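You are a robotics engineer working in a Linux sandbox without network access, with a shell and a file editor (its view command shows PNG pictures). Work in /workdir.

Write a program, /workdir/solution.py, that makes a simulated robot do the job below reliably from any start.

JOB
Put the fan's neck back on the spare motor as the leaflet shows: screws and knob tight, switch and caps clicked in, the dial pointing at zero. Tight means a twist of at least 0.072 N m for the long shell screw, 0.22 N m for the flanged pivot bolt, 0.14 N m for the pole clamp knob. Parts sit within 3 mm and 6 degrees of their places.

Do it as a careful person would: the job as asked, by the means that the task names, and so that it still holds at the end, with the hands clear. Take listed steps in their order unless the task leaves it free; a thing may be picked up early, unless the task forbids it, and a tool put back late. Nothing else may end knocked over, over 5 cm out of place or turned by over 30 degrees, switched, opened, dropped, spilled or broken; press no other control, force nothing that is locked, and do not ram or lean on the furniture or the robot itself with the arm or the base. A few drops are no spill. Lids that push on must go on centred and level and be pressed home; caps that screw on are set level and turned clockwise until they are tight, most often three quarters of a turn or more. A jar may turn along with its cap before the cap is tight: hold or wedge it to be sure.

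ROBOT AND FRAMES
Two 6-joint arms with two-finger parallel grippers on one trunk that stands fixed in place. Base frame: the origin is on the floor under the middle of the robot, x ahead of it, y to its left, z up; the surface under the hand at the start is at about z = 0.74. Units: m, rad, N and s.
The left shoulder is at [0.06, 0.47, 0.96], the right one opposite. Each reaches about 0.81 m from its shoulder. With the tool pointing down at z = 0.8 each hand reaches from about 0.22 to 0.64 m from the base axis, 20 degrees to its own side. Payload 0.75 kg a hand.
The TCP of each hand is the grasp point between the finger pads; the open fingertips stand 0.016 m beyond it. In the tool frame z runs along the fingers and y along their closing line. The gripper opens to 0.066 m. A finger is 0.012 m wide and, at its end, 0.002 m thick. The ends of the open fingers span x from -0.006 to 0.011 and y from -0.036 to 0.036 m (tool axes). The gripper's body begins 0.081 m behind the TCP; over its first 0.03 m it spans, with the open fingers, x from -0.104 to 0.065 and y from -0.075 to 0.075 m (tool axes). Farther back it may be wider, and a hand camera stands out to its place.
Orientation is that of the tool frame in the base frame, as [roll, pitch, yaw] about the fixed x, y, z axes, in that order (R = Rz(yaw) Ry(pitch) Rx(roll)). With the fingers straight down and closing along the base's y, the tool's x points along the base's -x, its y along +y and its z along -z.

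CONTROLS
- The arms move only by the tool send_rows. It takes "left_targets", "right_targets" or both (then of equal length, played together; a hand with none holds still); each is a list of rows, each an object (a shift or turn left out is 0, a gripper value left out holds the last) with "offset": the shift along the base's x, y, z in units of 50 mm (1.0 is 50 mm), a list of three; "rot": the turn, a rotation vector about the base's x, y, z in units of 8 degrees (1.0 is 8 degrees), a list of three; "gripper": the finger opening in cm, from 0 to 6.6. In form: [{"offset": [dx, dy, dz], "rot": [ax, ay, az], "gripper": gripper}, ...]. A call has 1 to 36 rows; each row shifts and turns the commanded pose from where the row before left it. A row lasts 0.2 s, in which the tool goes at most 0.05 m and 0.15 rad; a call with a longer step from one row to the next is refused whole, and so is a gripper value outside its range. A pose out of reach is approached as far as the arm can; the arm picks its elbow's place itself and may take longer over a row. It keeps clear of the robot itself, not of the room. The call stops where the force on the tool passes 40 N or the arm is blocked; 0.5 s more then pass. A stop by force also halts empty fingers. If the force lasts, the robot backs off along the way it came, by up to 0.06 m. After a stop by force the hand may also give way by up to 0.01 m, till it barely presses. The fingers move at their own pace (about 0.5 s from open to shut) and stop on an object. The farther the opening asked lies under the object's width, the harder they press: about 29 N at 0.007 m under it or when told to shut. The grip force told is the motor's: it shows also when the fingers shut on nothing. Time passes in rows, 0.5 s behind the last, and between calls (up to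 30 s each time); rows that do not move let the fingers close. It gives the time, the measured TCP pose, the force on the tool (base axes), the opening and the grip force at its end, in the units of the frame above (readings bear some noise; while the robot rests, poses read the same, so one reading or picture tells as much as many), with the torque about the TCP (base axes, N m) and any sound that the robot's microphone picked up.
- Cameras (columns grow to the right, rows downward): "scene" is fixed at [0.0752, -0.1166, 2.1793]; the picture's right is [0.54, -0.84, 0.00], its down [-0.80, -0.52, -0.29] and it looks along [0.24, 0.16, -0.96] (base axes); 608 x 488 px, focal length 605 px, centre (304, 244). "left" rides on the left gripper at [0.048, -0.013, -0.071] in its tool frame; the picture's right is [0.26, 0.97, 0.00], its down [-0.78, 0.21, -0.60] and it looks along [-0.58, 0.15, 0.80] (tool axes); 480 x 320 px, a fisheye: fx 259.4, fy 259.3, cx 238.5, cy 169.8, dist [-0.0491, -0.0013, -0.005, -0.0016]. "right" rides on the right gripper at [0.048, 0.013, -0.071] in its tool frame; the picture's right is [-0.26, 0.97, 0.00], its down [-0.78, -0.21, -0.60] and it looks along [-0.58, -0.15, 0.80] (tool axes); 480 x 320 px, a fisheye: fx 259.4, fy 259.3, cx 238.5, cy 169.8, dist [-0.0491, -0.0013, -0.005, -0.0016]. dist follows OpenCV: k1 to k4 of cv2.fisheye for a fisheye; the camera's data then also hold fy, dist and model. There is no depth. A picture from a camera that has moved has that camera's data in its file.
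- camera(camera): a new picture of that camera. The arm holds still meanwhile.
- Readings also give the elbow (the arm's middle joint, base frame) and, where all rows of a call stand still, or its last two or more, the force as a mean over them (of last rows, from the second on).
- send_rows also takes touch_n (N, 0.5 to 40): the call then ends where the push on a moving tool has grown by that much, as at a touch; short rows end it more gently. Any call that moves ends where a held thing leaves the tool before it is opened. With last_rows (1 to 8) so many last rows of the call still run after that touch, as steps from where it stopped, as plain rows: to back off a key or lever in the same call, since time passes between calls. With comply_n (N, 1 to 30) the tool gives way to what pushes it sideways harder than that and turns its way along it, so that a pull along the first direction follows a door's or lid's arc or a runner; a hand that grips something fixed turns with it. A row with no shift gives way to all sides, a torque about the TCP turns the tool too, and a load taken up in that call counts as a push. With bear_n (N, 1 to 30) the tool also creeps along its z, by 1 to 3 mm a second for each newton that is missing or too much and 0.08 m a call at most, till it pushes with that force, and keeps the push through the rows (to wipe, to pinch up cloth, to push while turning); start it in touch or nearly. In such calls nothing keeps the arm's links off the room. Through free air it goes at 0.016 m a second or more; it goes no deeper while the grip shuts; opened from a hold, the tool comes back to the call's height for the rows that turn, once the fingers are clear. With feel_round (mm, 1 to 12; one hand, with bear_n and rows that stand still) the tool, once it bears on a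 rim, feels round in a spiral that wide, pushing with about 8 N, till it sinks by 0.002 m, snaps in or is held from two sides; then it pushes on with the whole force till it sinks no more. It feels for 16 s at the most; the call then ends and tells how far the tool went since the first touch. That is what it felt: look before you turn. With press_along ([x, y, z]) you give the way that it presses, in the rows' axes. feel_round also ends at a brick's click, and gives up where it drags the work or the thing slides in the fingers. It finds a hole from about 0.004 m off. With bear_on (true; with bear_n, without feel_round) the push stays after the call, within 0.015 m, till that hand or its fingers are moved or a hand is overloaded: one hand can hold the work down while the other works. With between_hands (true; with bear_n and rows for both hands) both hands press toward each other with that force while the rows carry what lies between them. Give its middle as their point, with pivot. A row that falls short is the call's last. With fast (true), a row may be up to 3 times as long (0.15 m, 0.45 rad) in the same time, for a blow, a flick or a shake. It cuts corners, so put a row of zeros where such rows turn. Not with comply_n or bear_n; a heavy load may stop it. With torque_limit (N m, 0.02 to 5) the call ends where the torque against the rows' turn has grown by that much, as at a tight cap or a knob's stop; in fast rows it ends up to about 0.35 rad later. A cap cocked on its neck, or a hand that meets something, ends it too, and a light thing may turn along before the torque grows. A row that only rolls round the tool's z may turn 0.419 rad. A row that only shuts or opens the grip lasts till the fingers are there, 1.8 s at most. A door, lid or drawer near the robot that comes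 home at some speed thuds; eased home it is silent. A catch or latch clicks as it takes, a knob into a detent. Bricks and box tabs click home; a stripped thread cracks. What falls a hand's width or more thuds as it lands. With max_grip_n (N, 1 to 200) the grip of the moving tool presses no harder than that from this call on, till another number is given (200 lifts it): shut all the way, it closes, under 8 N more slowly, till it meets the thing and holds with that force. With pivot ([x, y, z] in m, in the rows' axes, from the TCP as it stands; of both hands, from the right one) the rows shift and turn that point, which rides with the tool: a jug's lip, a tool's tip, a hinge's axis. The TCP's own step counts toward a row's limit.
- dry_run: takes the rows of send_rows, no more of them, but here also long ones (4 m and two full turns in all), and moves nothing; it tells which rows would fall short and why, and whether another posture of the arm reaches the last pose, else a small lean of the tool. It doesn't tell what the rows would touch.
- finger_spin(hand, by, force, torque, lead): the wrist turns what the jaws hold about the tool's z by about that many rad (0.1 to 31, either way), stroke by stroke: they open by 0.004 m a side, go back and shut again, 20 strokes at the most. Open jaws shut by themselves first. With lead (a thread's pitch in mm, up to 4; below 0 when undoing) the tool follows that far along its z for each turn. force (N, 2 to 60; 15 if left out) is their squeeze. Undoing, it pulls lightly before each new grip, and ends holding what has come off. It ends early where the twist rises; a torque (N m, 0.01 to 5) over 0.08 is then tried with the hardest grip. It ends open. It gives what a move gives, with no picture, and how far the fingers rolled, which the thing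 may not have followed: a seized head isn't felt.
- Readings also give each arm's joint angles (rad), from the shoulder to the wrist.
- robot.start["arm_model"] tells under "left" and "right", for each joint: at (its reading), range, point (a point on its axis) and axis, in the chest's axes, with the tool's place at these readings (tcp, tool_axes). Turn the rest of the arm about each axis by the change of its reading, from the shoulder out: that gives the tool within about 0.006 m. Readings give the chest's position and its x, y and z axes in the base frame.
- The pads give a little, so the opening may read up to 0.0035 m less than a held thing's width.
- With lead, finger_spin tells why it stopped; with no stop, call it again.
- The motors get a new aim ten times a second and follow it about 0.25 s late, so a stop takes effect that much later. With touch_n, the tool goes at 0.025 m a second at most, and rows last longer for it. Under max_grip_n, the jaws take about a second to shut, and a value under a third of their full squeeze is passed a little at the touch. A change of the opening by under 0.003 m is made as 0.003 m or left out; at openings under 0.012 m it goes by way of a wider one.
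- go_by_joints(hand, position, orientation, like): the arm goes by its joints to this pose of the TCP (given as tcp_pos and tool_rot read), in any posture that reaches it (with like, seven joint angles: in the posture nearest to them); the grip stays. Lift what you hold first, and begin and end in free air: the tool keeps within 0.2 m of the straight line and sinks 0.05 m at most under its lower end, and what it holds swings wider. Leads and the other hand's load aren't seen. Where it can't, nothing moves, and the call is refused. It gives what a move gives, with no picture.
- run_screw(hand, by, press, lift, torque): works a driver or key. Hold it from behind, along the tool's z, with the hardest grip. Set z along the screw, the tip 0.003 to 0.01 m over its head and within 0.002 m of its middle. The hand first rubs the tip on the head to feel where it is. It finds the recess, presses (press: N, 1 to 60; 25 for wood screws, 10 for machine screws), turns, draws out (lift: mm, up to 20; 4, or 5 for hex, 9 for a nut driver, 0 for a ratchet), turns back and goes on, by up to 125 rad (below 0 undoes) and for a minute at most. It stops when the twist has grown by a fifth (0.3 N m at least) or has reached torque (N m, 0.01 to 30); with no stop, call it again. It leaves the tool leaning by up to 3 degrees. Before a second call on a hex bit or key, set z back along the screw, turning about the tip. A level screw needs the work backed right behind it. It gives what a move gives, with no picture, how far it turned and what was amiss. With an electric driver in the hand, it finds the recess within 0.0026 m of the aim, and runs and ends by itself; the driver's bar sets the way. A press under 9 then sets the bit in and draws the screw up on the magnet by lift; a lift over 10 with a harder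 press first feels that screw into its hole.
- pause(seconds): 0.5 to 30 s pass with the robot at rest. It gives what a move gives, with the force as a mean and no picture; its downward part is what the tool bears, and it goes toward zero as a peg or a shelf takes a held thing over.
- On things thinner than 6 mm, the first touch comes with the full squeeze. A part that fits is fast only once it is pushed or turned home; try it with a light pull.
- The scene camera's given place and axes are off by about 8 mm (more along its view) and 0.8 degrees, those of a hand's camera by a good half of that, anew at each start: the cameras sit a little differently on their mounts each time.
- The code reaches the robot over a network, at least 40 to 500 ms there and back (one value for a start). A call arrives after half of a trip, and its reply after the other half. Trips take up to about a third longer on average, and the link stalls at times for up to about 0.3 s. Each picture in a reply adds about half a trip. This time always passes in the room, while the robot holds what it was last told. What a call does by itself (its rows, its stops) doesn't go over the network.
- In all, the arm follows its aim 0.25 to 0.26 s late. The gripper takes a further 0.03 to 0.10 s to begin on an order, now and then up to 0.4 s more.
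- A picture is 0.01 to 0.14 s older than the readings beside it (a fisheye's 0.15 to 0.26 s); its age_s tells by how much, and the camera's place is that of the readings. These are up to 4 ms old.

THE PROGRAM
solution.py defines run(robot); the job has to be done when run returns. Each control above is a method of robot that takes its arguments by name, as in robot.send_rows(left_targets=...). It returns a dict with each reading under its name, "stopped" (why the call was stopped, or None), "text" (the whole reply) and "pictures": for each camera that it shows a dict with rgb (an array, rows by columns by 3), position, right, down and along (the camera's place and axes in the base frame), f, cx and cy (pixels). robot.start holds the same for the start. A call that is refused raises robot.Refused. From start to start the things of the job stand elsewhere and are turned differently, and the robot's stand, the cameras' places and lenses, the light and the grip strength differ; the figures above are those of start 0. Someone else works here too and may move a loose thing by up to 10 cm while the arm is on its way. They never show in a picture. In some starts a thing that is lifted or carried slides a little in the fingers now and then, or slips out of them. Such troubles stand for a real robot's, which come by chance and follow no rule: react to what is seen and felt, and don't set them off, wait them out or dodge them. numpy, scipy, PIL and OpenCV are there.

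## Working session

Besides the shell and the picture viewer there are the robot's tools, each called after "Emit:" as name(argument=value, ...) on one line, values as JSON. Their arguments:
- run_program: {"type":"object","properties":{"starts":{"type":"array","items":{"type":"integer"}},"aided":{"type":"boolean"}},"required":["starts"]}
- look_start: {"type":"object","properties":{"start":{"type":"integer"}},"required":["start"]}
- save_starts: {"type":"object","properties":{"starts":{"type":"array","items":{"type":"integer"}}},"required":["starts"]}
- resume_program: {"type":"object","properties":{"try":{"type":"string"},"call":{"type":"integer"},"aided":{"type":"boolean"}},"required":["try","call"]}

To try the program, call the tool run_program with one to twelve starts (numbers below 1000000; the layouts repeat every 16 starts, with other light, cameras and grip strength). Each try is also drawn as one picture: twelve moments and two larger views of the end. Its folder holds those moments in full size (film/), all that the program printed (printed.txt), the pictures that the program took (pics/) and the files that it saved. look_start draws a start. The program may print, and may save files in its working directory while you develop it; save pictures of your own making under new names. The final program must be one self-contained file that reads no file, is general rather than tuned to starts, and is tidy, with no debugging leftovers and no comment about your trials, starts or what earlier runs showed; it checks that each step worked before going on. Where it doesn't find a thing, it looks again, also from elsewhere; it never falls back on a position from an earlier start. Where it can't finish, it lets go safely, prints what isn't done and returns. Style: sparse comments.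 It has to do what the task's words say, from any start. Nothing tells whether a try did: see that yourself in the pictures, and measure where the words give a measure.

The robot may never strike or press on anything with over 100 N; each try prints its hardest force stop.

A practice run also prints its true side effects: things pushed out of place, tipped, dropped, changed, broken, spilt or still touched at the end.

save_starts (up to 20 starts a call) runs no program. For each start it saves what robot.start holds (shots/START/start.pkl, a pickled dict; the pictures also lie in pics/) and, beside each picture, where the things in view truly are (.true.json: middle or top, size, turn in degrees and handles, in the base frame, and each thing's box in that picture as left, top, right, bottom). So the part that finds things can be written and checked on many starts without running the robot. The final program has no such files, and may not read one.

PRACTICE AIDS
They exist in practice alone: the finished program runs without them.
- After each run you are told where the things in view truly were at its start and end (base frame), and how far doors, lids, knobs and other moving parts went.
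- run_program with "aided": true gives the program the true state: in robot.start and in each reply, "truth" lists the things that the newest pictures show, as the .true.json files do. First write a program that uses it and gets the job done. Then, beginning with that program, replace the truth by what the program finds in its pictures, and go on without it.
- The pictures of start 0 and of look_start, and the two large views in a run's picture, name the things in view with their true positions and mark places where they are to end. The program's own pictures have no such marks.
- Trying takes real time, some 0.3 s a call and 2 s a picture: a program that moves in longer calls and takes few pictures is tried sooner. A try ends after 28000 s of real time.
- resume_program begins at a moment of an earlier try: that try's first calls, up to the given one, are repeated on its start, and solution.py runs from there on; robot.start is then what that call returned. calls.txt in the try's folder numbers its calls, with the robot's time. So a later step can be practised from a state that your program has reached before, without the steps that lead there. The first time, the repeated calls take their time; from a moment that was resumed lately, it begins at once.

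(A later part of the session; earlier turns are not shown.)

```bash
cd /workdir/dev; W=170 ./L 042_start204 "STEP lower" "STEP switch" | head -40; echo; W=170 ./L 041_start188 "STEP lower" "STEP switch" | head -12; echo;  W=170 ./L 040_start172 "STEP lower" "STEP switch" | head -12; cat t5.py t6.py; sed -n 1,200p lib.py
```

```text
120 216s STEP lower real 401 cpu 31
120 216s route pole sleeve 8.07 left via tilt 51 slope -19 w 52 open 66
123 226s refine pole sleeve n 101 score 0.69 moved 0.4,-0.4,-0.1 -0.0,-0.0,-0.4 est-true 1.4,0.1,-0.0 tilt 90/0 yaw -75/-171.0
133 237s gripped -0.1,-0.5,0.5 rot -0.1,0.5,-0.0 F -8.1,7.6,7.3 w 56.3 z 28.7
135 239s grasp pole sleeve n 162 score 0.75 moved 0.9,1.5,1.5 16.9,3.6,2.4 est-true 0.1,0.9,0.3 tilt 87/2 yaw 144/-169.0
136 245s TEXT stopped in row 4 (left hand): the force on the tool passed its limit at 40 N (the readings are from after the stop); the commanded pose is now the measured 
137 245s TROUBLE the left arm was stopped
153 288s rack 0.44 146
153 288s rack 0.41 146
153 288s route pole sleeve 4.43 right via tilt 48 slope 5 w 52 open 61
156 300s refine pole sleeve n 176 score 0.55 moved 0.3,-0.5,-0.7 0.4,0.1,0.4 est-true 0.2,0.2,0.4 tilt 90/7 yaw -74/-167.0
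163 307s gripped 0.3,1.0,0.2 rot 0.2,-0.0,-0.0 F -6.1,-6.1,4.9 w 51.7 z 35.6
165 308s grasp pole sleeve n 150 score 0.71 moved 0.4,-1.2,1.5 -4.3,-1.2,-0.2 est-true -0.3,0.1,1.1 tilt 89/7 yaw 8/-168.0
177 328s refine pole sleeve n 162 score 0.28 moved 6.1,-1.6,0.0 -0.0,0.0,-1.8 est-true -18.3,0.4,-0.1 tilt 90/146 yaw -2/-2.0
177 328s route lower shell 0.01 left direct tilt 0 slope -0 w 39 open 46
182 336s refine lower shell n 1872 score 0.58 moved -0.3,-0.0,-0.4 0.1,-0.1,-0.1 est-true -0.1,0.1,-0.4 tilt 0/0 yaw -28/-118.0
188 343s gripped 0.1,-0.0,-0.3 rot 0.1,-0.2,-0.2 F 1.0,-0.7,3.7 w 38.1 z 40.6
190 345s grasp lower shell n 1561 score 0.53 moved 0.6,0.2,-0.0 0.2,-0.1,0.2 est-true 0.6,-0.1,-1.1 tilt 0/0 yaw -28/-118.0
193 349s grasp lower shell n 1556 score 0.52 moved -0.0,0.0,-0.1 -0.2,0.0,0.0 est-true 0.3,0.3,0.1 tilt 0/1 yaw 0/-90.0
203 360s inserted -0.4,0.6,0.6 rot -0.0,-0.3,0.1 F 2.8,-0.1,9.9 w 38.1 z 86.8
208 365s refine lower shell n 1865 score 0.58 moved -0.1,0.4,0.1 0.1,-0.2,0.2 est-true 0.4,0.4,-0.2 tilt 0/0 yaw 1/-90.0
208 365s refine lower shell n 1865 score 0.58 moved -0.1,0.4,0.1 0.1,-0.2,0.2 est-true 0.4,0.4,-0.2 tilt 0/0 yaw 1/-90.0
208 365s RESULT lower est-true 0.5,-0.0,-0.3 tilt 0/0 yaw 0/-90.0
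208 365s STEP switch real 542 cpu 47

120 242s STEP lower real 453 cpu 41
120 242s route lower shell 0.01 left direct tilt 0 slope -0 w 39 open 46
123 249s refine lower shell n 1787 score 0.53 moved -0.3,0.5,-0.1 -0.1,-0.4,-0.1 est-true 0.8,0.3,-0.6 tilt 0/0 yaw -28/-118.0
133 259s gripped -0.8,0.8,-0.6 rot 0.5,0.3,-0.2 F -2.1,0.3,2.3 w 38.2 z 40.0
135 261s grasp lower shell n 1413 score 0.45 moved 0.5,0.2,-0.0 -0.2,-0.5,0.1 est-true 1.2,1.0,-0.7 tilt 1/1 yaw -28/-118.0
138 265s grasp lower shell n 1414 score 0.44 moved -0.0,0.0,-0.0 -0.1,0.1,0.0 est-true 1.0,0.1,0.2 tilt 0/1 yaw 1/-90.0
149 277s inserted 1.2,0.1,1.0 rot 0.1,-0.4,0.1 F -9.7,8.1,8.2 w 38.2 z 86.9
153 281s refine lower shell n 1793 score 0.52 moved 0.7,-0.2,0.1 0.0,-0.2,0.3 est-true 0.2,0.7,-0.2 tilt 0/0 yaw 1/-90.0
153 281s refine lower shell n 1793 score 0.52 moved 0.7,-0.2,0.1 0.0,-0.2,0.3 est-true 0.2,0.7,-0.2 tilt 0/0 yaw 1/-90.0
153 281s RESULT lower est-true -0.5,1.0,-0.3 tilt 0/0 yaw 1/-90.0
153 281s STEP switch real 484 cpu 44

109 218s STEP lower real 154 cpu 38
109 218s route lower shell 0.02 left direct tilt 0 slope 0 w 39 open 46
112 223s refine lower shell n 1938 score 0.59 moved -0.1,0.1,0.1 -0.1,0.0,-0.1 est-true 0.3,-0.0,-0.2 tilt 0/0 yaw -28/-118.0
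120 231s gripped -1.1,0.3,-0.7 rot 0.1,0.5,0.1 F -6.9,2.2,2.2 w 38.2 z 40.3
122 232s grasp lower shell n 1575 score 0.54 moved 0.1,-0.1,0.3 -0.0,-0.5,-0.3 est-true 0.1,0.1,-0.3 tilt 0/0 yaw -28/-119.0
125 236s grasp lower shell n 1567 score 0.49 moved 0.0,0.1,-0.1 -0.1,0.1,0.0 est-true 0.8,-0.3,0.6 tilt 0/0 yaw 1/-90.0
136 247s inserted -0.6,-0.2,-1.3 rot 0.1,0.6,-0.0 F -3.6,4.3,5.4 w 38.2 z 86.4
140 251s refine lower shell n 1926 score 0.58 moved -0.0,-0.3,0.6 -0.1,-0.3,-0.0 est-true 0.4,-0.3,0.3 tilt 0/0 yaw 1/-90.0
140 251s refine lower shell n 1926 score 0.58 moved -0.0,-0.3,0.6 -0.1,-0.3,-0.0 est-true 0.4,-0.3,0.3 tilt 0/0 yaw 1/-90.0
140 251s RESULT lower est-true 0.4,-0.0,-0.3 tilt 0/0 yaw 1/-90.0
140 251s STEP switch real 179 cpu 41
from lib import *
ims=[]
for s in (0,2,3,5,6,7,8,9,10,11,12,14):
    d,truth=shot(s); room=Room(Stub(d)); fill(room,truth)
    for k,T in pickle.load(open(f'found/found{s+32}.pkl','rb')).items():
        if T is not None and 'screw' not in k: room.parts[k].T=T
    B=room.bench.T[:2,3]; pts=lattice(B+(-.29,-.45),B+(.25,.25),.0015); im=np.full(pts.shape,255,'u1')
    for z in (.002,.005,.011,.02,.04,.06,.09,.12):
        for k,t in [('bench',room.bench),*room.parts.items()]:
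            m=room.distance(pts+z*EZ,[(t.shape,t.T)],.002)<.0005
            im[m]=(1-z/.14)*200 if k=='bench' else dict(bolt=(0,0,255),knob=(255,0,0),switch=(0,160,0),sleeve=(200,0,200),terminal=(0,140,255)).get(k,(200,220,120))
    ims.append(lab(np.ascontiguousarray(im[::-1,::-1]),str(s)))
show(grid(ims,4))
from lib import *
for a in sys.argv[1:]:
    s,key=a.split(':'); s=int(s)
    d,truth=shot(s); room=Room(Stub(d)); fill(room,truth)
    for k,T in pickle.load(open(f'found/found{s+32}.pkl','rb')).items():
        if T is not None and 'screw' not in k: room.parts[k].T=T
    p=room.parts[key]; things=room.things(*[q for k,q in room.parts.items() if not('screw' in k and key=='sleeve')]); print(s,key,apply(inv(room.bench.T)@p.T,p.shape.middle)*1e3,heading(p.T[:3,2]))
    def eff(arm,tools,op,things,sl):
        q=arm.joints(tools); ids=np.flatnonzero(arm.allows(q)&(tools[:,2,2]<-.3))
        if len(ids):
            sp=np.concatenate([room.clearance(arm,q[i],op[i],things) for i in np.array_split(ids,1+len(ids)//2000)])
            for i,v in zip(ids[np.argsort(-sp)[:2]],-np.sort(-sp)):
                P=apply(tools[i],HAND[:,:3]+HAND[:,3:4]*EY*op[i]); g=np.minimum(room.distance(P,things,.06),P[:,2]-TABLE)-HAND[:,4]; j=g.argmin()
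                print('  ',arm.side,'spare %.1f above %.1f tilt %.0f az %.0f slope %.0f stretch %.3f w %.0f'%(v*1e3,room.clearance(arm,arm.joints(lifted(tools[i:i+1],.035)),op[i],things)[0]*1e3,angle(tools[i][:3,2],-EZ),heading(tools[i][:3,2]),np.degrees(np.arcsin(tools[i][2,1])),arm.stretch(q[i]),op[i]*1e3),HAND[j,:3]*1e3,(apply(inv(room.bench.T),P[j])*1e3).round(),'q5 %.1f'%q[i,5])
        return np.full(len(tools),np.inf)
    room.effort=eff; room.snatch(p,things)
import glob,re,sys,time,pickle,json,os
sys.path.insert(0,'/workdir/dev')
def source(): return re.sub(r'~(?=-?\d)','',''.join(open(f).read() for f in sorted(glob.glob('/workdir/src/[a-y]_*.py'))))
open('/tmp/built.py','w').write(source()); exec(compile(source(),'/tmp/built.py','exec'))
def note(*a): pass
from tl import ld,tagged,grid,lab,show
np.set_printoptions(linewidth=220,suppress=True,precision=2)
class Stub:
    class Refused(Exception): pass
    def __init__(s,start): s.start=start; s.next=None
    def camera(s,camera): return {'pictures':{camera:s.next}}
def replay(arm,d):
    arm.robot.next=d; arm.width=d['read'][arm.side+'_width']; return arm.picture()
def overlay(p,items,k=2,crop=None,size=None,others=()):
    uv=[p.trace(p.visible(sh,T,[it for j,it in enumerate(items) if j!=i]+list(others),1.5 if k>4 else 3),T)[0] for i,(sh,T) in enumerate(items)]
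    uv=np.vstack(uv) if uv else np.zeros((0,2))
    H,W=p.rgb.shape[:2]; c=np.array([(W-1)/2,(H-1)/2]) if crop is None else np.array(crop); size=size or (int(W*k),int(H*k))
    M=np.array([[-k,0,size[0]/2+k*c[0]],[0,-k,size[1]/2+k*c[1]]],float)
    im=cv2.warpAffine(p.rgb[:,:,::-1].copy(),M,size,flags=cv2.INTER_CUBIC)
    for q in uv@M[:,:2].T+M[:,2]: cv2.circle(im,tuple(np.round(q*8).astype(int)),6,(255,255,0),-1,cv2.LINE_AA,3)
    return im
exec(open('/workdir/dev/aid.py').read())
def shot(s):
    d=pickle.load(open(f'/workdir/shots/{s}/start.pkl','rb')); T={}
    for k in ('scene','left','right'):
        for t in json.load(open(f'/workdir/shots/{s}/pics/000_{k}.true.json'))['things']: T[t['name']]=t
    return d,list(T.values())
def calls(run):
    if not os.path.exists(glob.glob('/workdir/runs/'+run)[0]+'/calls.pkl'): return []
    f=open(glob.glob('/workdir/runs/'+run)[0]+'/calls.pkl','rb'); L=[]
    try:
        while True: L.append(pickle.load(f))
    except (EOFError,pickle.UnpicklingError): return L
def world(run,key='end'):
    """Job with the calibration of a snapshot, and all pictures of the run by call number."""
    d=glob.glob('/workdir/runs/'+run)[0]; S=pickle.load(open(f'{d}/state_{key}.pkl','rb')); job=Job(Stub(S['start'])); job.bench.T=S['bench']
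    for k,v in S['parts'].items(): job.parts[k].T,job.parts[k].sure,job.parts[k].fitted=(*v,False)[:3]
    job.leaflet.T=S.get('leaflet'); job.driver.T=S.get('driver',job.bench.T@DRIVER_HOLE); job.truth=S.get('truth')
    for a,x in zip(job.arms,S['arms']): a.__dict__.update(x)
    P={}
    for n,name,k,r in calls(run):
        if name=='camera' and k['camera']!='scene':
            a=job.arms[k['camera']=='right']; a.read(last); a.robot.next=r['pictures'][a.side]; P[n]=a.picture(); P[n].truth=r.get('truth')
        elif 'clock' in r: last=r
    return job,P
def zoom(p,X,k,size=(700,700),items=(),others=()): return overlay(p,list(items),k,p.project(apply(inv(p.T),np.array(X))),size,others)
def rec(s):
    job,P=world(f'02[12]_start{s}'); job.truth=pickle.load(open(glob.glob(f'/workdir/runs/02[12]_start{s}')[0]+'/state_end.pkl','rb'))['truth']; return job,list(P.values())
def cases(run,what=None):
    """Yields (job in the recorded state, case, latest picture of the arm)."""
    L=calls(run); job=Job(Stub(L[0][3])); pics={}
    for n,name,k,r in L:
        if name=='camera': pics[n]=(k['camera'],r['pictures'][k['camera']],last,r.get('truth'))
        elif 'clock' in r: last=r
    def pic(n):
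        side,d,last,tr=pics[n]; a=job.arms[side=='right']; a.read(last); a.robot.next=d; p=a.picture(); p.truth=tr; p.n=n
        if a.held is not None: p.blockers.append((a.held.shape,inv(a.eye(None))@a.grasp))
        return p
    job.pic,job.pics=pic,pics; job.s=int(run.split('start')[1])
    for c in pickle.load(open(f'/workdir/cases/{run}.pkl','rb')):
        if what and c['what'] not in what: continue
        job.bench.T,job.driver.T,job.leaflet.T=c['bench'],c['driver'],c['leaflet']
        for k,v in c['parts'].items(): job.parts[k].T,job.parts[k].sure,job.parts[k].fitted=v
        for a,x,h in zip(job.arms,c['arms'],c['held']): a.__dict__.update(x); a.held=dict(job.parts,driver=job.driver)[h[0]] if h else None
        if c['side']: job.busy=job.arms[c['side']=='right']
        c['key']=(c['held'][c['side']=='right'] or [None])[0]
        yield job,c
def truth_err(job,c,key,T):
    part=job.parts[key]; x,y={2:(0,.1),7:(0,.1),8:(0,.1),3:(-.05,.15),6:(-.05,.15),9:(-.05,.15),4:(0,.2),10:(0,-.05),11:(0,.15),12:(0,.05),13:(0,-.1),15:(-.05,.05)}.get(job.s%16,(0,0))
    m=apply(pose([.51+x,.13+y,TABLE])@inv(job.bench.T)@T,part.shape.middle); ts=[t for t in c['truth'] if NAMES.get(t['name'],'screw' if 'shell screw' in t['name'] else '')==key.rstrip('12')]
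    t=min(ts,key=lambda t:norm(m-t['centre'])); return (m-t['centre'])*1e3,t
```

View /workdir/runs/042_start220/film.png

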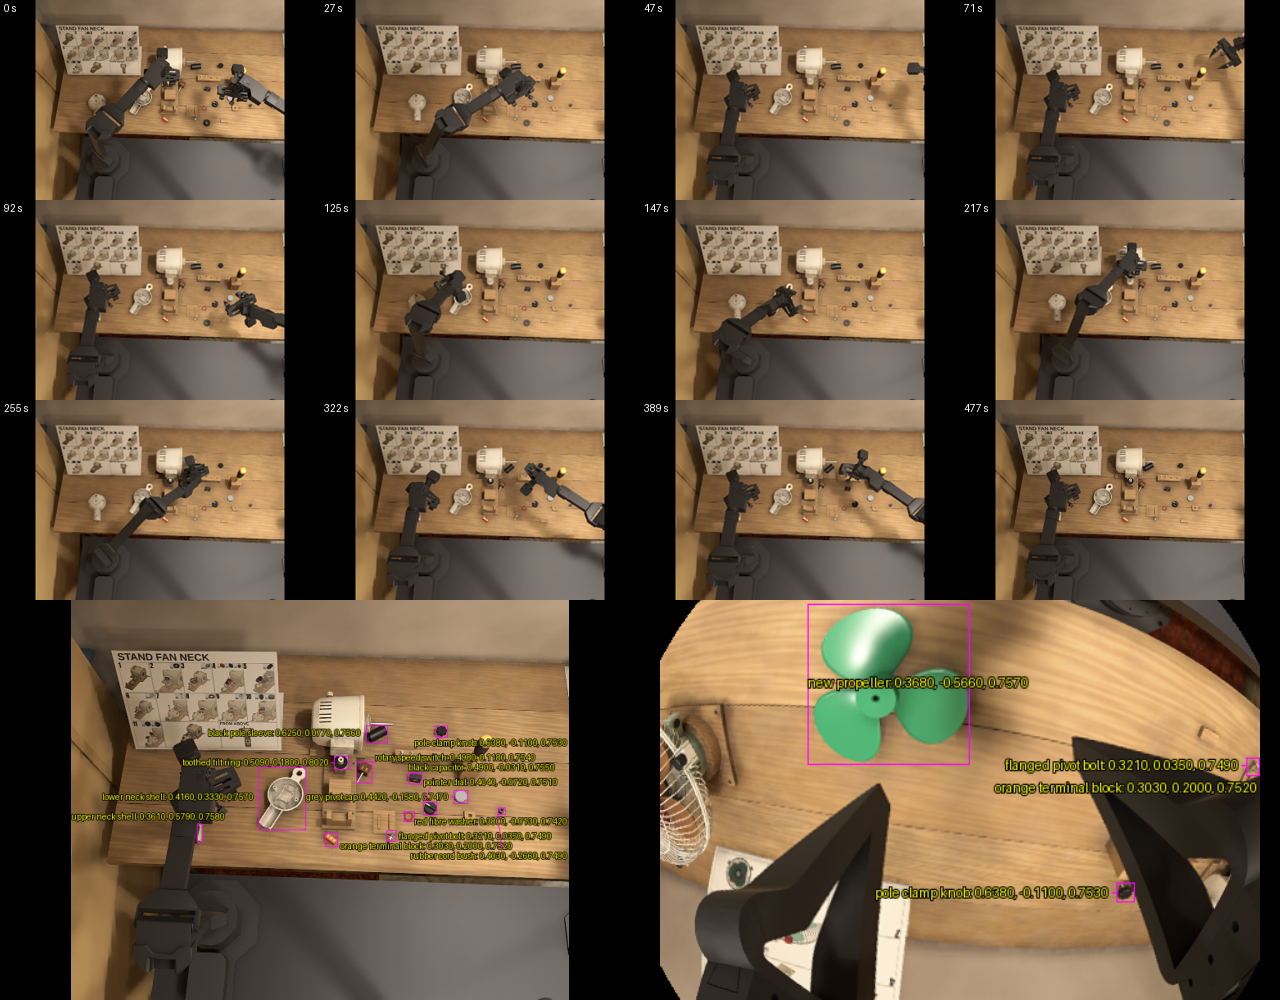

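```bash
cd /workdir/dev; export OMP_NUM_THREADS=1 OPENBLAS_NUM_THREADS=1; W=170 ./L 041_start188 "STEP sleeve" "STEP upper" | head -8; echo;  W=170 ./L 040_start172 "STEP sleeve" "STEP upper" | head -12; echo; W=170 ./L 042_start186 "route pole sleeve" | head -8; cat y8.py; cat y7.py; ls ../runs/042_start220/ov | sed -n 1,40p
```

```text
314 479s STEP sleeve real 631 cpu 54
314 479s route pole sleeve 8.79 left via tilt 52 slope -18 w 52 open 66
317 497s refine pole sleeve n 100 score 0.53 moved 0.9,-0.2,0.1 -0.1,-0.0,-0.6 est-true 1.6,0.5,-0.3 tilt 90/0 yaw 74/-171.0
323 505s gripped -0.0,-0.2,-0.0 rot 0.3,0.5,-0.1 F -14.7,16.3,6.4 w 56.9 z 28.9
324 507s TEXT stopped in row 8 (left hand): the force on the tool passed its limit at 40 N (the readings are from after the stop); the commanded pose is now the measured 
325 508s TROUBLE the left arm was stopped
327 511s TEXT stopped in row 8 (left hand): the force on the tool passed its limit at 40 N (the readings are from after the stop); the commanded pose is now the measured 
328 512s TROUBLE the left arm was stopped

291 429s STEP sleeve real 303 cpu 50
291 429s route pole sleeve 8.34 left via tilt 53 slope -19 w 52 open 66
294 447s refine pole sleeve n 106 score 0.67 moved 1.4,0.1,0.5 -0.3,-0.0,-0.7 est-true 2.6,0.5,-0.3 tilt 90/0 yaw -27/-171.0
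303 456s gripped -0.7,-1.8,-0.3 rot -0.4,0.0,-0.0 F -8.1,7.5,6.6 w 57.2 z 28.2
305 458s grasp pole sleeve n 141 score 0.71 moved -1.3,0.6,-0.7 18.3,0.1,1.9 est-true 0.1,0.8,-0.2 tilt 91/1 yaw 86/-171.0
306 461s TEXT stopped in row 3 (left hand): the held thing left the tool; the commanded pose is now the measured one
307 462s TROUBLE the left arm was stopped
322 494s rack 0.34 151
322 494s rack 0.50 145
322 494s route pole sleeve 7.32 left via tilt 49 slope -5 w 32 open 42
328 521s refine pole sleeve n 147 score 0.57 moved 0.2,-0.2,0.0 0.0,-0.1,0.1 est-true 0.2,-0.2,-0.8 tilt 90/137 yaw -168/109.0
340 533s gripped -0.7,0.7,-0.6 rot -0.2,-0.1,0.5 F -2.7,1.7,4.0 w 31.1 z 26.0

357 499s route pole sleeve 2.88 right via tilt 35 slope 4 w 32 open 42
362 519s refine pole sleeve n 294 score 0.53 moved 0.3,0.1,-0.3 0.0,0.5,0.0 est-true -0.6,-0.1,-0.4 tilt 91/0 yaw -89/90.0
373 530s gripped -0.4,-1.0,-1.8 rot -0.2,0.2,-0.2 F -17.0,-15.7,5.4 w 31.0 z 25.5
375 533s grasp pole sleeve n 314 score 0.49 moved -0.4,0.4,1.6 0.5,-2.3,1.6 est-true 0.0,1.0,0.8 tilt 90/5 yaw -79/102.0
389 550s refine pole sleeve n 331 score 0.36 moved -2.0,-0.5,0.1 0.0,0.0,0.3 est-true -0.1,0.2,0.0 tilt 90/5 yaw 45/-134.0
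389 550s route pole sleeve 0.01 left direct tilt 0 slope 0 w 32 open 39
394 562s refine pole sleeve n 276 score 0.67 moved 0.2,-0.4,-0.8 0.1,0.1,0.2 est-true 0.1,-0.2,-0.8 tilt 90/5 yaw 45/-134.0
401 569s gripped -1.1,1.1,-1.3 rot 0.1,0.2,-0.2 F -7.0,16.5,3.9 w 30.7 z 26.8
import sys
from lib import *
run,key=sys.argv[1:3]; a,b=map(int,sys.argv[3:5])
job,P=world(run,key); arm=job.arms[len(sys.argv)>5]
for n,name,k,r in calls(run):
    if a<=n<=b and 'clock' in r:
        arm.read(r); T=inv(job.bench.T)@arm.tool
        loc=HAND[:,:3]+HAND[:,3:4]*EY*arm.width; loc[:,1]*=-np.sign(arm.shoulder[1])
        d=job.distance(apply(arm.tool,loc),[(job.bench.shape,job.bench.T)])-HAND[:,4]; i=d.argmin()
        g=[x.get('gripper') for x in k.get(arm.side+'_targets',[])][:1]
        print(n,name[:4],g,'tip',apply(T,TIP)*1e3,'yhead %.0f tilt %.0f'%(heading(T[:3,1]),angle(T[:3,2],-EZ)),'w %.1f'%(arm.width*1e3),'F',arm.force,'gap %.1f'%(d[i]*1e3),HAND[i,:3]*1e3,r[arm.side+'_finger_force'],'STOP' if r['stopped'] else '')
import sys
from lib import *
run=sys.argv[1]; want=[int(a) for a in sys.argv[2:]]
ims=[]
for n,name,k,r in calls(run):
    if name=='camera' and n in want:
        im=r['pictures'][k['camera']]['rgb'][::-1,::-1,::-1].copy(); cv2.putText(im,str(n),(5,20),0,.7,(0,255,255),2); ims.append(im)
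while len(ims)%3: ims.append(ims[0]*0)
cv2.imwrite('/workdir/v/y1.png',np.vstack([np.hstack(ims[i:i+3]) for i in range(0,len(ims),3)]))
0082_refine_tilt_ring.jpg
0089_grasp_tilt_ring.jpg
0092_grasp_tilt_ring.jpg
0109_refine_tilt_ring.jpg
0112_refine_pole_sleeve.jpg
0118_grasp_pole_sleeve.jpg
0186_refine_pole_sleeve.jpg
0195_grasp_pole_sleeve.jpg
```

```bash
cd /workdir/dev; export OMP_NUM_THREADS=1 OPENBLAS_NUM_THREADS=1; python y8.py 042_start220 lower 110 121; python y8.py 042_start204 lower 130 138; python y7.py 042_start220 112 118 186 
```

```text
110 send [6.6] tip [  64.73 -146.21   90.19] yhead 100 tilt 50 w 65.8 F [ 0.1 -0.1  3.9] gap 3.0 [   0.    0. -152.] 0.1 
111 go_b [] tip [  64.9  -146.81   90.49] yhead 99 tilt 50 w 65.8 F [-1.3  0.7  2. ] gap 3.0 [   0.    0. -152.] 0.0 
113 send [6.6] tip [ 113.81 -142.76   28.77] yhead 99 tilt 50 w 65.8 F [-14.   13.6   6.1] gap 2.0 [ -7. -65. -86.] 0.0 
114 send [6.6] tip [ 114.69 -145.29   21.91] yhead 100 tilt 50 w 65.8 F [-14.7  14.8   7. ] gap 1.2 [ -7. -65. -86.] 0.1 
115 go_b [] tip [ 114.04 -144.81   19.31] yhead 100 tilt 50 w 65.8 F [-14.1  15.8   6. ] gap 1.6 [ -7. -65. -86.] 0.0 
116 send [0.0] tip [ 113.74 -147.14   21.49] yhead 99 tilt 50 w 53.3 F [ 2.3 -3.6  3.3] gap 1.6 [ -7. -65. -86.] 33.2 
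117 send [None] tip [ 112.52 -143.63   53.14] yhead 100 tilt 50 w 53.2 F [ 17.4 -17.6 -10.4] gap 3.0 [   0.    0. -152.] 32.6 
119 send [None] tip [ 102.44 -150.36  118.1 ] yhead 101 tilt 52 w 0.0 F [-3.9  5.6  1.1] gap 3.0 [   0.    0. -152.] 26.2 STOP
120 go_b [] tip [ 102.09 -151.    118.19] yhead 102 tilt 52 w 0.0 F [-3.4  2.6 -1.1] gap 3.0 [   0.    0. -152.] 25.5 
121 send [0.0] tip [ 102.09 -151.    118.19] yhead 102 tilt 52 w 0.0 F [-3.   2.5 -1.2] gap 3.0 [   0.    0. -152.] 26.1 
130 go_b [] tip [ 114.16 -146.9    20.42] yhead 99 tilt 51 w 65.8 F [-1.9  1.3  3.4] gap 1.5 [ -7. -65. -86.] 0.1 
131 go_b [] tip [ 113.74 -146.57   19.5 ] yhead 99 tilt 51 w 65.8 F [-1.4  1.4  4.8] gap 1.8 [ -7. -65. -86.] 0.0 
132 go_b [] tip [ 113.47 -146.49   18.12] yhead 99 tilt 51 w 65.8 F [-3.   2.3  5.2] gap 2.0 [ -7. -65. -86.] 0.0 
133 send [0.0] tip [ 113.8  -146.63   18.9 ] yhead 98 tilt 51 w 56.3 F [-8.1  7.6  7.3] gap 1.6 [ -7. -65. -86.] 33.5 
134 send [None] tip [ 114.12 -146.35   52.64] yhead 99 tilt 51 w 56.3 F [ 17.8 -17.7 -11.1] gap 1.7 [ -7. -65. -86.] 33.1 
136 send [None] tip [ 101.4  -146.64   67.85] yhead 101 tilt 50 w 52.4 F [ 3.2 -4.4  1.3] gap 3.0 [   0.    0. -152.] 32.0 STOP
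137 go_b [] tip [ 101.24 -146.83   67.84] yhead 101 tilt 50 w 52.4 F [ 10.3 -11.8  -2.8] gap 3.0 [   0.    0. -152.] 32.0 
138 send [0.0] tip [ 101.11 -146.87   67.48] yhead 101 tilt 50 w 52.4 F [  9.6 -11.5  -2.8] gap 3.0 [   0.    0. -152.] 32.2 
```

View /workdir/v/y1.png

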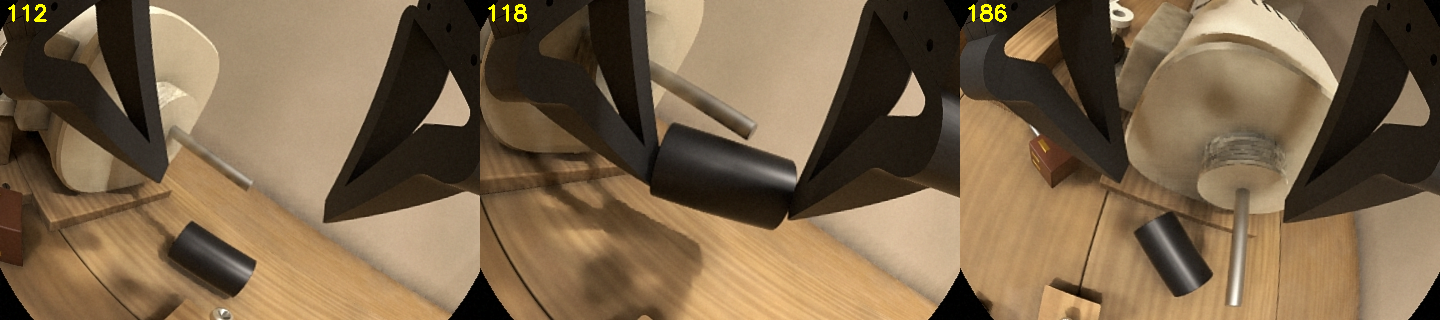

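```bash
cd /workdir/dev; W=190 ./L 042_start195 "STEP bolt" | head -90
```

```text
809 1169s STEP bolt real 1434 cpu 54
809 1169s route pivot bolt 9.59 right via tilt 24 slope -15 w 8 open 20
814 1193s refine pivot bolt n 121 score 0.44 moved 0.0,1.4,0.0 0.6,-0.2,-1.9 est-true -0.2,1.5,0.4 tilt 71/72 yaw -168/-140.0
819 1200s gripped 2.4,-3.0,-0.4 rot -0.4,-0.5,0.4 F -15.3,-12.1,3.4 w 4.2 z 27.7
821 1203s grasp pivot bolt n 36 score 0.06 moved -0.0,-0.0,-0.0 0.0,0.0,0.1 est-true 5.4,4.0,-6.0 tilt 86/108 yaw -135/-68.0
832 1220s refine pivot bolt n 155 score 0.12 moved -2.1,-4.1,0.1 -1.4,-1.4,5.7 est-true 2.1,3.7,-0.0 tilt 71/71 yaw -135/179.0
832 1220s TROUBLE the pivot bolt doesn't lie as it was set down
847 1254s route pivot bolt 1.42 left direct tilt 33 slope 2 w 21 open 28
850 1266s refine pivot bolt n 165 score 0.47 moved -0.6,0.4,-0.4 0.5,1.0,-2.8 est-true 0.5,0.5,-0.3 tilt 71/71 yaw -150/179.0
855 1272s gripped 1.2,-1.6,-0.0 rot -0.4,-0.4,-0.0 F -12.2,20.2,5.8 w 19.2 z 22.4
857 1273s grasp pivot bolt n 119 score 0.54 moved -0.3,-0.2,0.8 -1.7,2.6,-0.5 est-true 1.1,-1.1,0.4 tilt 74/71 yaw -152/179.0
860 1279s grasp pivot bolt n 123 score 0.65 moved -0.1,-0.1,0.1 1.4,-0.2,0.0 est-true 1.7,-0.2,-0.3 tilt 1/6 yaw -104/-115.0
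866 1286s inserted 0.2,0.2,22.6 rot -0.1,-0.2,-0.1 F -6.4,5.1,8.2 w 19.2 z 112.0
868 1287s grasp pivot bolt n 119 score 0.63 moved -0.0,0.0,0.2 0.5,-0.1,-0.0 est-true 0.7,0.1,-0.9 tilt 0/6 yaw -104/-115.0
874 1294s inserted -0.0,-0.8,22.4 rot -0.3,0.1,-0.3 F -3.5,1.5,9.5 w 19.2 z 111.8
876 1295s grasp pivot bolt n 124 score 0.63 moved -0.1,0.0,0.1 0.3,0.0,0.0 est-true 0.6,-1.0,0.1 tilt 0/6 yaw -104/-115.0
884 1303s inserted 0.1,0.9,22.6 rot 0.1,0.3,0.3 F -8.6,6.4,8.9 w 19.0 z 111.8
886 1304s grasp pivot bolt n 116 score 0.53 moved -0.1,-0.1,0.3 -0.3,0.4,-0.0 est-true 2.3,-0.3,-1.4 tilt 1/9 yaw -104/-115.0
894 1312s inserted 0.8,0.1,22.4 rot 0.8,-0.1,-0.4 F -5.5,4.2,9.5 w 18.8 z 111.2
896 1314s grasp pivot bolt n 118 score 0.50 moved -0.1,0.1,0.3 0.7,0.7,-0.0 est-true 1.8,-0.1,-0.1 tilt 1/11 yaw -104/-114.0
909 1327s inserted 1.1,-0.4,22.6 rot -0.1,0.1,0.2 F -4.1,1.7,8.3 w 18.8 z 111.3
911 1328s grasp pivot bolt n 114 score 0.45 moved -0.1,-0.1,0.3 -0.5,0.7,0.0 est-true 1.8,-0.2,-0.1 tilt 1/11 yaw -104/-114.0
928 1345s TEXT stopped in row 2 (left hand): the held thing left the tool; the commanded pose is now the measured one
929 1346s TROUBLE the left arm was stopped
934 1352s refine pivot bolt n 145 score 0.27 moved -2.4,0.1,3.8 0.2,-1.1,-0.0 est-true 157.6,-266.9,67.8 tilt 1/72 yaw -104/-115.0
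934 1352s refine pivot bolt n 146 score 0.34 moved -2.8,0.2,7.1 2.8,-1.0,-0.0 est-true 157.2,-266.7,71.0 tilt 3/72 yaw -104/-115.0
940 1366s refine pivot bolt n 123 score 0.37 moved -2.1,-0.0,-4.6 -0.0,-1.0,-0.0 est-true 157.9,-267.0,59.3 tilt 1/72 yaw -104/-115.0
940 1366s refine pivot bolt n 205 score 0.43 moved -3.4,2.7,-2.6 6.9,5.2,0.1 est-true 156.7,-264.2,61.4 tilt 9/72 yaw -104/-115.0
940 1366s STEP turn_bolt real 1627 cpu 78
950 1386s stroke q5 -2.74 w 0.0 Fz 2 -1.1,-0.6,-1.5 tw 0.01 [0.3, 0.547, 0.747] -115.00
959 1395s stroke q5 -2.74 w 0.0 Fz 2 -1.0,0.2,-2.9 tw -0.04 [0.3, 0.547, 0.747] -115.00
967 1403s stroke q5 -2.74 w 0.0 Fz 1 -0.7,-0.4,-5.4 tw -0.01 [0.3, 0.547, 0.747] -115.00
973 1409s stroke q5 -2.74 w 0.0 Fz 1 -1.0,0.4,-5.9 tw -0.00 [0.3, 0.547, 0.747] -115.00
978 1414s refine pivot bolt n 150 score 0.24 moved 1.5,0.4,5.4 0.1,0.8,0.0 est-true 161.5,-266.6,69.3 tilt 1/72 yaw 1/-115.0
978 1414s refine pivot bolt n 163 score 0.41 moved 4.9,-0.2,11.4 8.5,3.4,0.1 est-true 164.9,-267.3,75.3 tilt 9/72 yaw 1/-115.0
984 1428s refine pivot bolt n 189 score 0.28 moved 0.2,2.4,-2.8 -0.9,0.1,0.0 est-true 160.2,-264.6,61.2 tilt 1/72 yaw 1/-115.0
984 1428s refine pivot bolt n 325 score 0.32 moved 2.6,3.2,-1.4 3.4,-2.2,-0.0 est-true 162.7,-263.9,62.6 tilt 4/72 yaw 1/-115.0
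984 1428s STEP drive_bolt real 1674 cpu 80
989 1439s refine screwdriver n 264 score 0.66 moved 0.1,-1.7,-0.2 1.1,0.1,-0.2 est-true 0.1,-3.1,0.1 tilt 2/85 yaw 13/83.0
997 1449s gripped -0.1,0.9,0.1 rot -0.1,-0.0,0.0 F -2.9,-0.5,-0.7 w 25.5 z 116.8
1014 1465s grasp screwdriver n 362 score 0.61 moved -0.1,-0.1,0.8 0.7,-1.0,-0.9 est-true 0.8,-3.6,-0.6 tilt 2/85 yaw 12/74.0
1017 1469s grasp screwdriver n 366 score 0.55 moved -0.3,0.2,-0.7 -0.3,-0.5,-0.6 est-true 1.8,-2.1,-0.2 tilt 2/86 yaw 39/102.0
1020 1475s refine screwdriver n 292 score 0.62 moved 2.9,-1.6,-2.0 0.1,0.2,0.5 est-true 3.6,-3.8,-1.2 tilt 2/86 yaw 40/103.0
1022 1480s gripped 0.5,0.1,-1.8 rot -0.1,0.2,0.0 F 1.4,-4.8,5.5 w 29.6 z 213.9
1025 1483s grasp screwdriver n 426 score 0.64 moved 0.1,-0.0,0.1 -0.2,-0.1,-1.4 est-true 4.0,-4.6,1.8 tilt 1/86 yaw 39/104.0
1030 1494s grasp screwdriver n 427 score 0.58 moved -0.1,0.1,-0.0 0.0,0.1,-0.5 est-true 1.6,4.6,0.5 tilt 0/87 yaw 162/-110.0
1030 1494s refine pivot bolt n 89 score 0.35 moved -2.5,-1.0,-0.0 0.0,-0.0,-0.0 est-true 157.5,-268.0,69.8 tilt 0/72 yaw 1/-115.0
1035 1499s grasp screwdriver n 430 score 0.57 moved 0.1,-0.0,0.1 0.0,-0.1,-0.3 est-true 2.1,4.5,0.1 tilt 1/87 yaw 161/-106.0
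1035 1499s refine pivot bolt n 86 score 0.43 moved -2.9,-1.5,-0.0 0.0,-0.0,-0.0 est-true 157.0,-268.5,69.8 tilt 0/72 yaw 1/-115.0
1042 1507s stroke q5 -1.80 w 29.6 Fz -1 -4.8,-1.1,-2.1 tw -0.00 [0.3, 0.547, 0.747] -115.00 2 0 151
1042 1507s stroke q5 -1.80 w 29.6 Fz -1 -4.8,-1.1,-2.1 tw -0.00 [0.3, 0.547, 0.747] -115.00 0 1
1053 1516s grasp screwdriver n 431 score 0.58 moved -0.0,0.0,-0.0 0.0,0.0,-0.1 est-true 2.6,5.0,0.0 tilt 1/87 yaw 161/-123.0
1053 1516s refine pivot bolt n 88 score 0.39 moved -2.6,-2.9,-0.0 0.0,-0.0,-0.0 est-true 157.4,-269.9,69.8 tilt 0/72 yaw 1/-115.0
1057 1520s grasp screwdriver n 431 score 0.58 moved 0.0,-0.0,0.0 -0.0,-0.0,0.1 est-true 2.1,4.5,0.6 tilt 1/87 yaw 160/-105.0
1057 1520s refine pivot bolt n 86 score 0.41 moved -2.7,-1.8,-0.0 0.0,-0.0,-0.0 est-true 157.3,-268.7,69.8 tilt 0/72 yaw 1/-115.0
1065 1528s stroke q5 -1.79 w 29.6 Fz 2 -3.6,-1.5,0.3 tw -0.00 [0.3, 0.547, 0.747] -115.00 2 0 151
1065 1528s stroke q5 -1.79 w 29.6 Fz 2 -3.6,-1.5,0.3 tw -0.00 [0.3, 0.547, 0.747] -115.00 0 -2
1076 1538s grasp screwdriver n 430 score 0.57 moved -0.1,0.0,0.0 0.0,0.1,0.1 est-true 2.2,4.4,0.6 tilt 1/87 yaw 161/-120.0
1076 1538s refine pivot bolt n 85 score 0.33 moved -2.7,-1.8,-0.0 0.0,-0.0,-0.0 est-true 157.2,-268.8,69.8 tilt 0/72 yaw 1/-115.0
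1079 1541s grasp screwdriver n 431 score 0.56 moved 0.2,-0.0,0.0 -0.0,-0.2,-0.2 est-true 1.7,4.7,1.1 tilt 1/87 yaw 160/-107.0
1079 1541s refine pivot bolt n 87 score 0.36 moved -3.1,-1.4,-0.0 0.0,-0.0,-0.0 est-true 156.8,-268.3,69.8 tilt 0/72 yaw 1/-115.0
1086 1548s stroke q5 -1.79 w 29.6 Fz -2 -5.0,-1.0,0.5 tw -0.00 [0.3, 0.547, 0.747] -115.00 1 0 151
1086 1548s stroke q5 -1.79 w 29.6 Fz -2 -5.0,-1.0,0.5 tw -0.00 [0.3, 0.547, 0.747] -115.00 0 3
1096 1557s grasp screwdriver n 432 score 0.59 moved -0.1,0.0,-0.0 0.0,0.1,0.1 est-true 1.6,4.5,0.4 tilt 1/87 yaw 160/-123.0
1096 1557s refine pivot bolt n 84 score 0.37 moved 2.4,0.3,0.0 -0.0,0.0,0.0 est-true 162.4,-266.7,69.8 tilt 0/72 yaw 1/-115.0
1108 1569s grasp screwdriver n 431 score 0.58 moved 0.0,0.0,-0.0 -0.0,-0.0,0.1 est-true 2.4,4.6,1.2 tilt 1/87 yaw 161/-110.0
1108 1569s refine pivot bolt n 89 score 0.42 moved -2.5,-1.1,-0.0 0.0,-0.0,-0.0 est-true 157.5,-268.1,69.8 tilt 0/72 yaw 1/-115.0
1117 1578s stroke q5 -1.79 w 29.6 Fz 4 -1.8,-0.1,0.3 tw -0.00 [0.3, 0.547, 0.747] -115.00 2 0 151
1117 1578s stroke q5 -1.79 w 29.6 Fz 4 -1.8,-0.1,0.3 tw -0.00 [0.3, 0.547, 0.747] -115.00 0 1
1127 1587s grasp screwdriver n 431 score 0.59 moved -0.1,0.0,-0.0 -0.0,0.1,0.3 est-true 2.9,5.0,1.0 tilt 0/87 yaw 161/-117.0
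1127 1587s refine pivot bolt n 86 score 0.34 moved -2.0,-1.9,-0.0 0.0,-0.0,-0.0 est-true 157.9,-268.9,69.8 tilt 0/72 yaw 1/-115.0
1134 1594s grasp screwdriver n 432 score 0.57 moved 0.2,-0.0,0.1 0.0,-0.2,-0.2 est-true 2.3,4.9,1.2 tilt 1/87 yaw 161/-108.0
1134 1594s refine pivot bolt n 87 score 0.39 moved -2.9,-1.5,-0.0 0.0,-0.0,-0.0 est-true 157.1,-268.4,69.8 tilt 0/72 yaw 1/-115.0
1142 1602s stroke q5 -1.78 w 29.6 Fz -2 -5.4,-0.8,-1.9 tw -0.00 [0.3, 0.547, 0.747] -115.00 1 0 151
1142 1602s stroke q5 -1.78 w 29.6 Fz -2 -5.4,-0.8,-1.9 tw -0.00 [0.3, 0.547, 0.747] -115.00 0 4
1152 1611s grasp screwdriver n 430 score 0.59 moved -0.2,0.0,-0.1 0.0,0.2,0.3 est-true 1.7,5.0,0.7 tilt 0/87 yaw 161/-118.0
1152 1611s refine pivot bolt n 85 score 0.32 moved -3.3,-1.9,-0.0 0.0,-0.0,-0.0 est-true 156.7,-268.9,69.8 tilt 0/72 yaw 1/-115.0
1160 1618s grasp screwdriver n 431 score 0.57 moved 0.1,-0.0,0.0 -0.0,-0.1,-0.1 est-true 2.4,4.6,0.7 tilt 1/87 yaw 161/-103.0
1160 1618s refine pivot bolt n 87 score 0.37 moved -2.7,-1.9,-0.0 0.0,-0.0,-0.0 est-true 157.3,-268.8,69.8 tilt 0/72 yaw 1/-115.0
1169 1628s stroke q5 -1.79 w 29.6 Fz -3 -3.5,-2.5,-0.9 tw -0.00 [0.3, 0.547, 0.747] -115.00 2 0 151
1169 1628s stroke q5 -1.79 w 29.6 Fz -3 -3.5,-2.5,-0.9 tw -0.00 [0.3, 0.547, 0.747] -115.00 0 0
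1178 1635s grasp screwdriver n 432 score 0.58 moved -0.1,0.0,-0.1 0.0,0.1,0.2 est-true 2.2,5.4,0.2 tilt 0/87 yaw 161/-119.0
1178 1635s refine pivot bolt n 83 score 0.34 moved -2.6,-1.4,-0.0 0.0,-0.0,-0.0 est-true 157.4,-268.4,69.8 tilt 0/72 yaw 1/-115.0
1187 1643s grasp screwdriver n 431 score 0.56 moved 0.1,-0.0,0.1 0.0,-0.0,-0.2 est-true 1.3,5.1,0.2 tilt 1/87 yaw 161/-105.0
1187 1643s refine pivot bolt n 90 score 0.38 moved 2.3,0.0,0.0 -0.0,0.0,0.0 est-true 162.3,-267.0,69.8 tilt 0/72 yaw 1/-115.0
1197 1654s stroke q5 -1.79 w 29.6 Fz -1 0.4,1.5,-0.1 tw -0.01 [0.3, 0.547, 0.747] -115.00 2 0 151
1197 1654s stroke q5 -1.79 w 29.6 Fz -1 0.4,1.5,-0.1 tw -0.01 [0.3, 0.547, 0.747] -115.00 0 -2
1207 1662s grasp screwdriver n 432 score 0.57 moved 0.0,-0.0,-0.0 -0.0,-0.0,0.1 est-true 1.7,5.6,1.0 tilt 0/87 yaw 162/-116.0
1207 1662s refine pivot bolt n 88 score 0.38 moved -2.8,-1.5,-0.0 0.0,-0.0,-0.0 est-true 157.2,-268.5,69.8 tilt 0/72 yaw 1/-115.0
1213 1668s grasp screwdriver n 431 score 0.60 moved -0.0,0.0,0.0 0.0,0.0,0.0 est-true 2.1,4.9,0.3 tilt 0/87 yaw 161/-107.0
```

```bash
cd /workdir/runs/042_start195/ov; python - <<'EOF'
import cv2,glob,numpy as np
fs=[f for f in sorted(glob.glob('*.jpg')) if 850<=int(f[:4])<=1030 and 'bolt' in f]
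ims=[cv2.imread(f) for f in fs]
while len(ims)%5: ims.append(ims[0]*0)
cv2.imwrite('/workdir/v/a.png',np.vstack([np.hstack(ims[i:i+5]) for i in range(0,len(ims),5)]))
EOF
cd /workdir/dev; awk '$1>=860 && $1<=930 || /^   s/' ../runs/042_start195/log.txt | grep -n "" | grep -E " (8[6-9][0-9]|9[0-2][0-9]) 1[0-9]{3}s|:(8[6-9][0-9]|9[0-2][0-9]) " | cut -c1-420 | head -40
```

```text
36:860 1279s grasp pivot bolt n 123 score 0.65 moved -0.1,-0.1,0.1 1.4,-0.2,0.0 est-true 1.7,-0.2,-0.3 tilt 1/6 yaw -104/-115.0
37:862 1282s settled -0.3,-0.2,3.2 rot -0.5,-0.5,0.2 F 2.4,-2.9,3.1 w 19.2 z 115.7
39:868 1287s grasp pivot bolt n 119 score 0.63 moved -0.0,0.0,0.2 0.5,-0.1,-0.0 est-true 0.7,0.1,-0.9 tilt 0/6 yaw -104/-115.0
40:870 1290s settled 0.1,0.2,2.9 rot -0.5,-0.3,-0.1 F -1.3,2.2,-0.6 w 19.2 z 115.3
42:876 1295s grasp pivot bolt n 124 score 0.63 moved -0.1,0.0,0.1 0.3,0.0,0.0 est-true 0.6,-1.0,0.1 tilt 0/6 yaw -104/-115.0
43:880 1299s settled 0.5,0.1,2.1 rot -0.7,0.0,0.3 F 5.2,-4.6,-1.6 w 19.2 z 114.4
45:886 1304s grasp pivot bolt n 116 score 0.53 moved -0.1,-0.1,0.3 -0.3,0.4,-0.0 est-true 2.3,-0.3,-1.4 tilt 1/9 yaw -104/-115.0
46:888 1307s settled -0.4,0.2,3.6 rot -0.3,-0.4,0.1 F 2.9,-2.9,-2.0 w 19.0 z 115.5
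48:896 1314s grasp pivot bolt n 118 score 0.50 moved -0.1,0.1,0.3 0.7,0.7,-0.0 est-true 1.8,-0.1,-0.1 tilt 1/11 yaw -104/-114.0
49:906 1324s settled -0.4,1.0,5.3 rot -0.1,-0.1,0.3 F -1.8,0.9,0.6 w 18.8 z 117.1
51:911 1328s grasp pivot bolt n 114 score 0.45 moved -0.1,-0.1,0.3 -0.5,0.7,0.0 est-true 1.8,-0.2,-0.1 tilt 1/11 yaw -104/-114.0
52:921 1338s settled 0.7,-0.7,4.1 rot -0.7,-0.7,0.3 F 6.6,-5.5,-0.6 w 18.8 z 115.5
54:929 1346s TROUBLE the left arm was stopped
```

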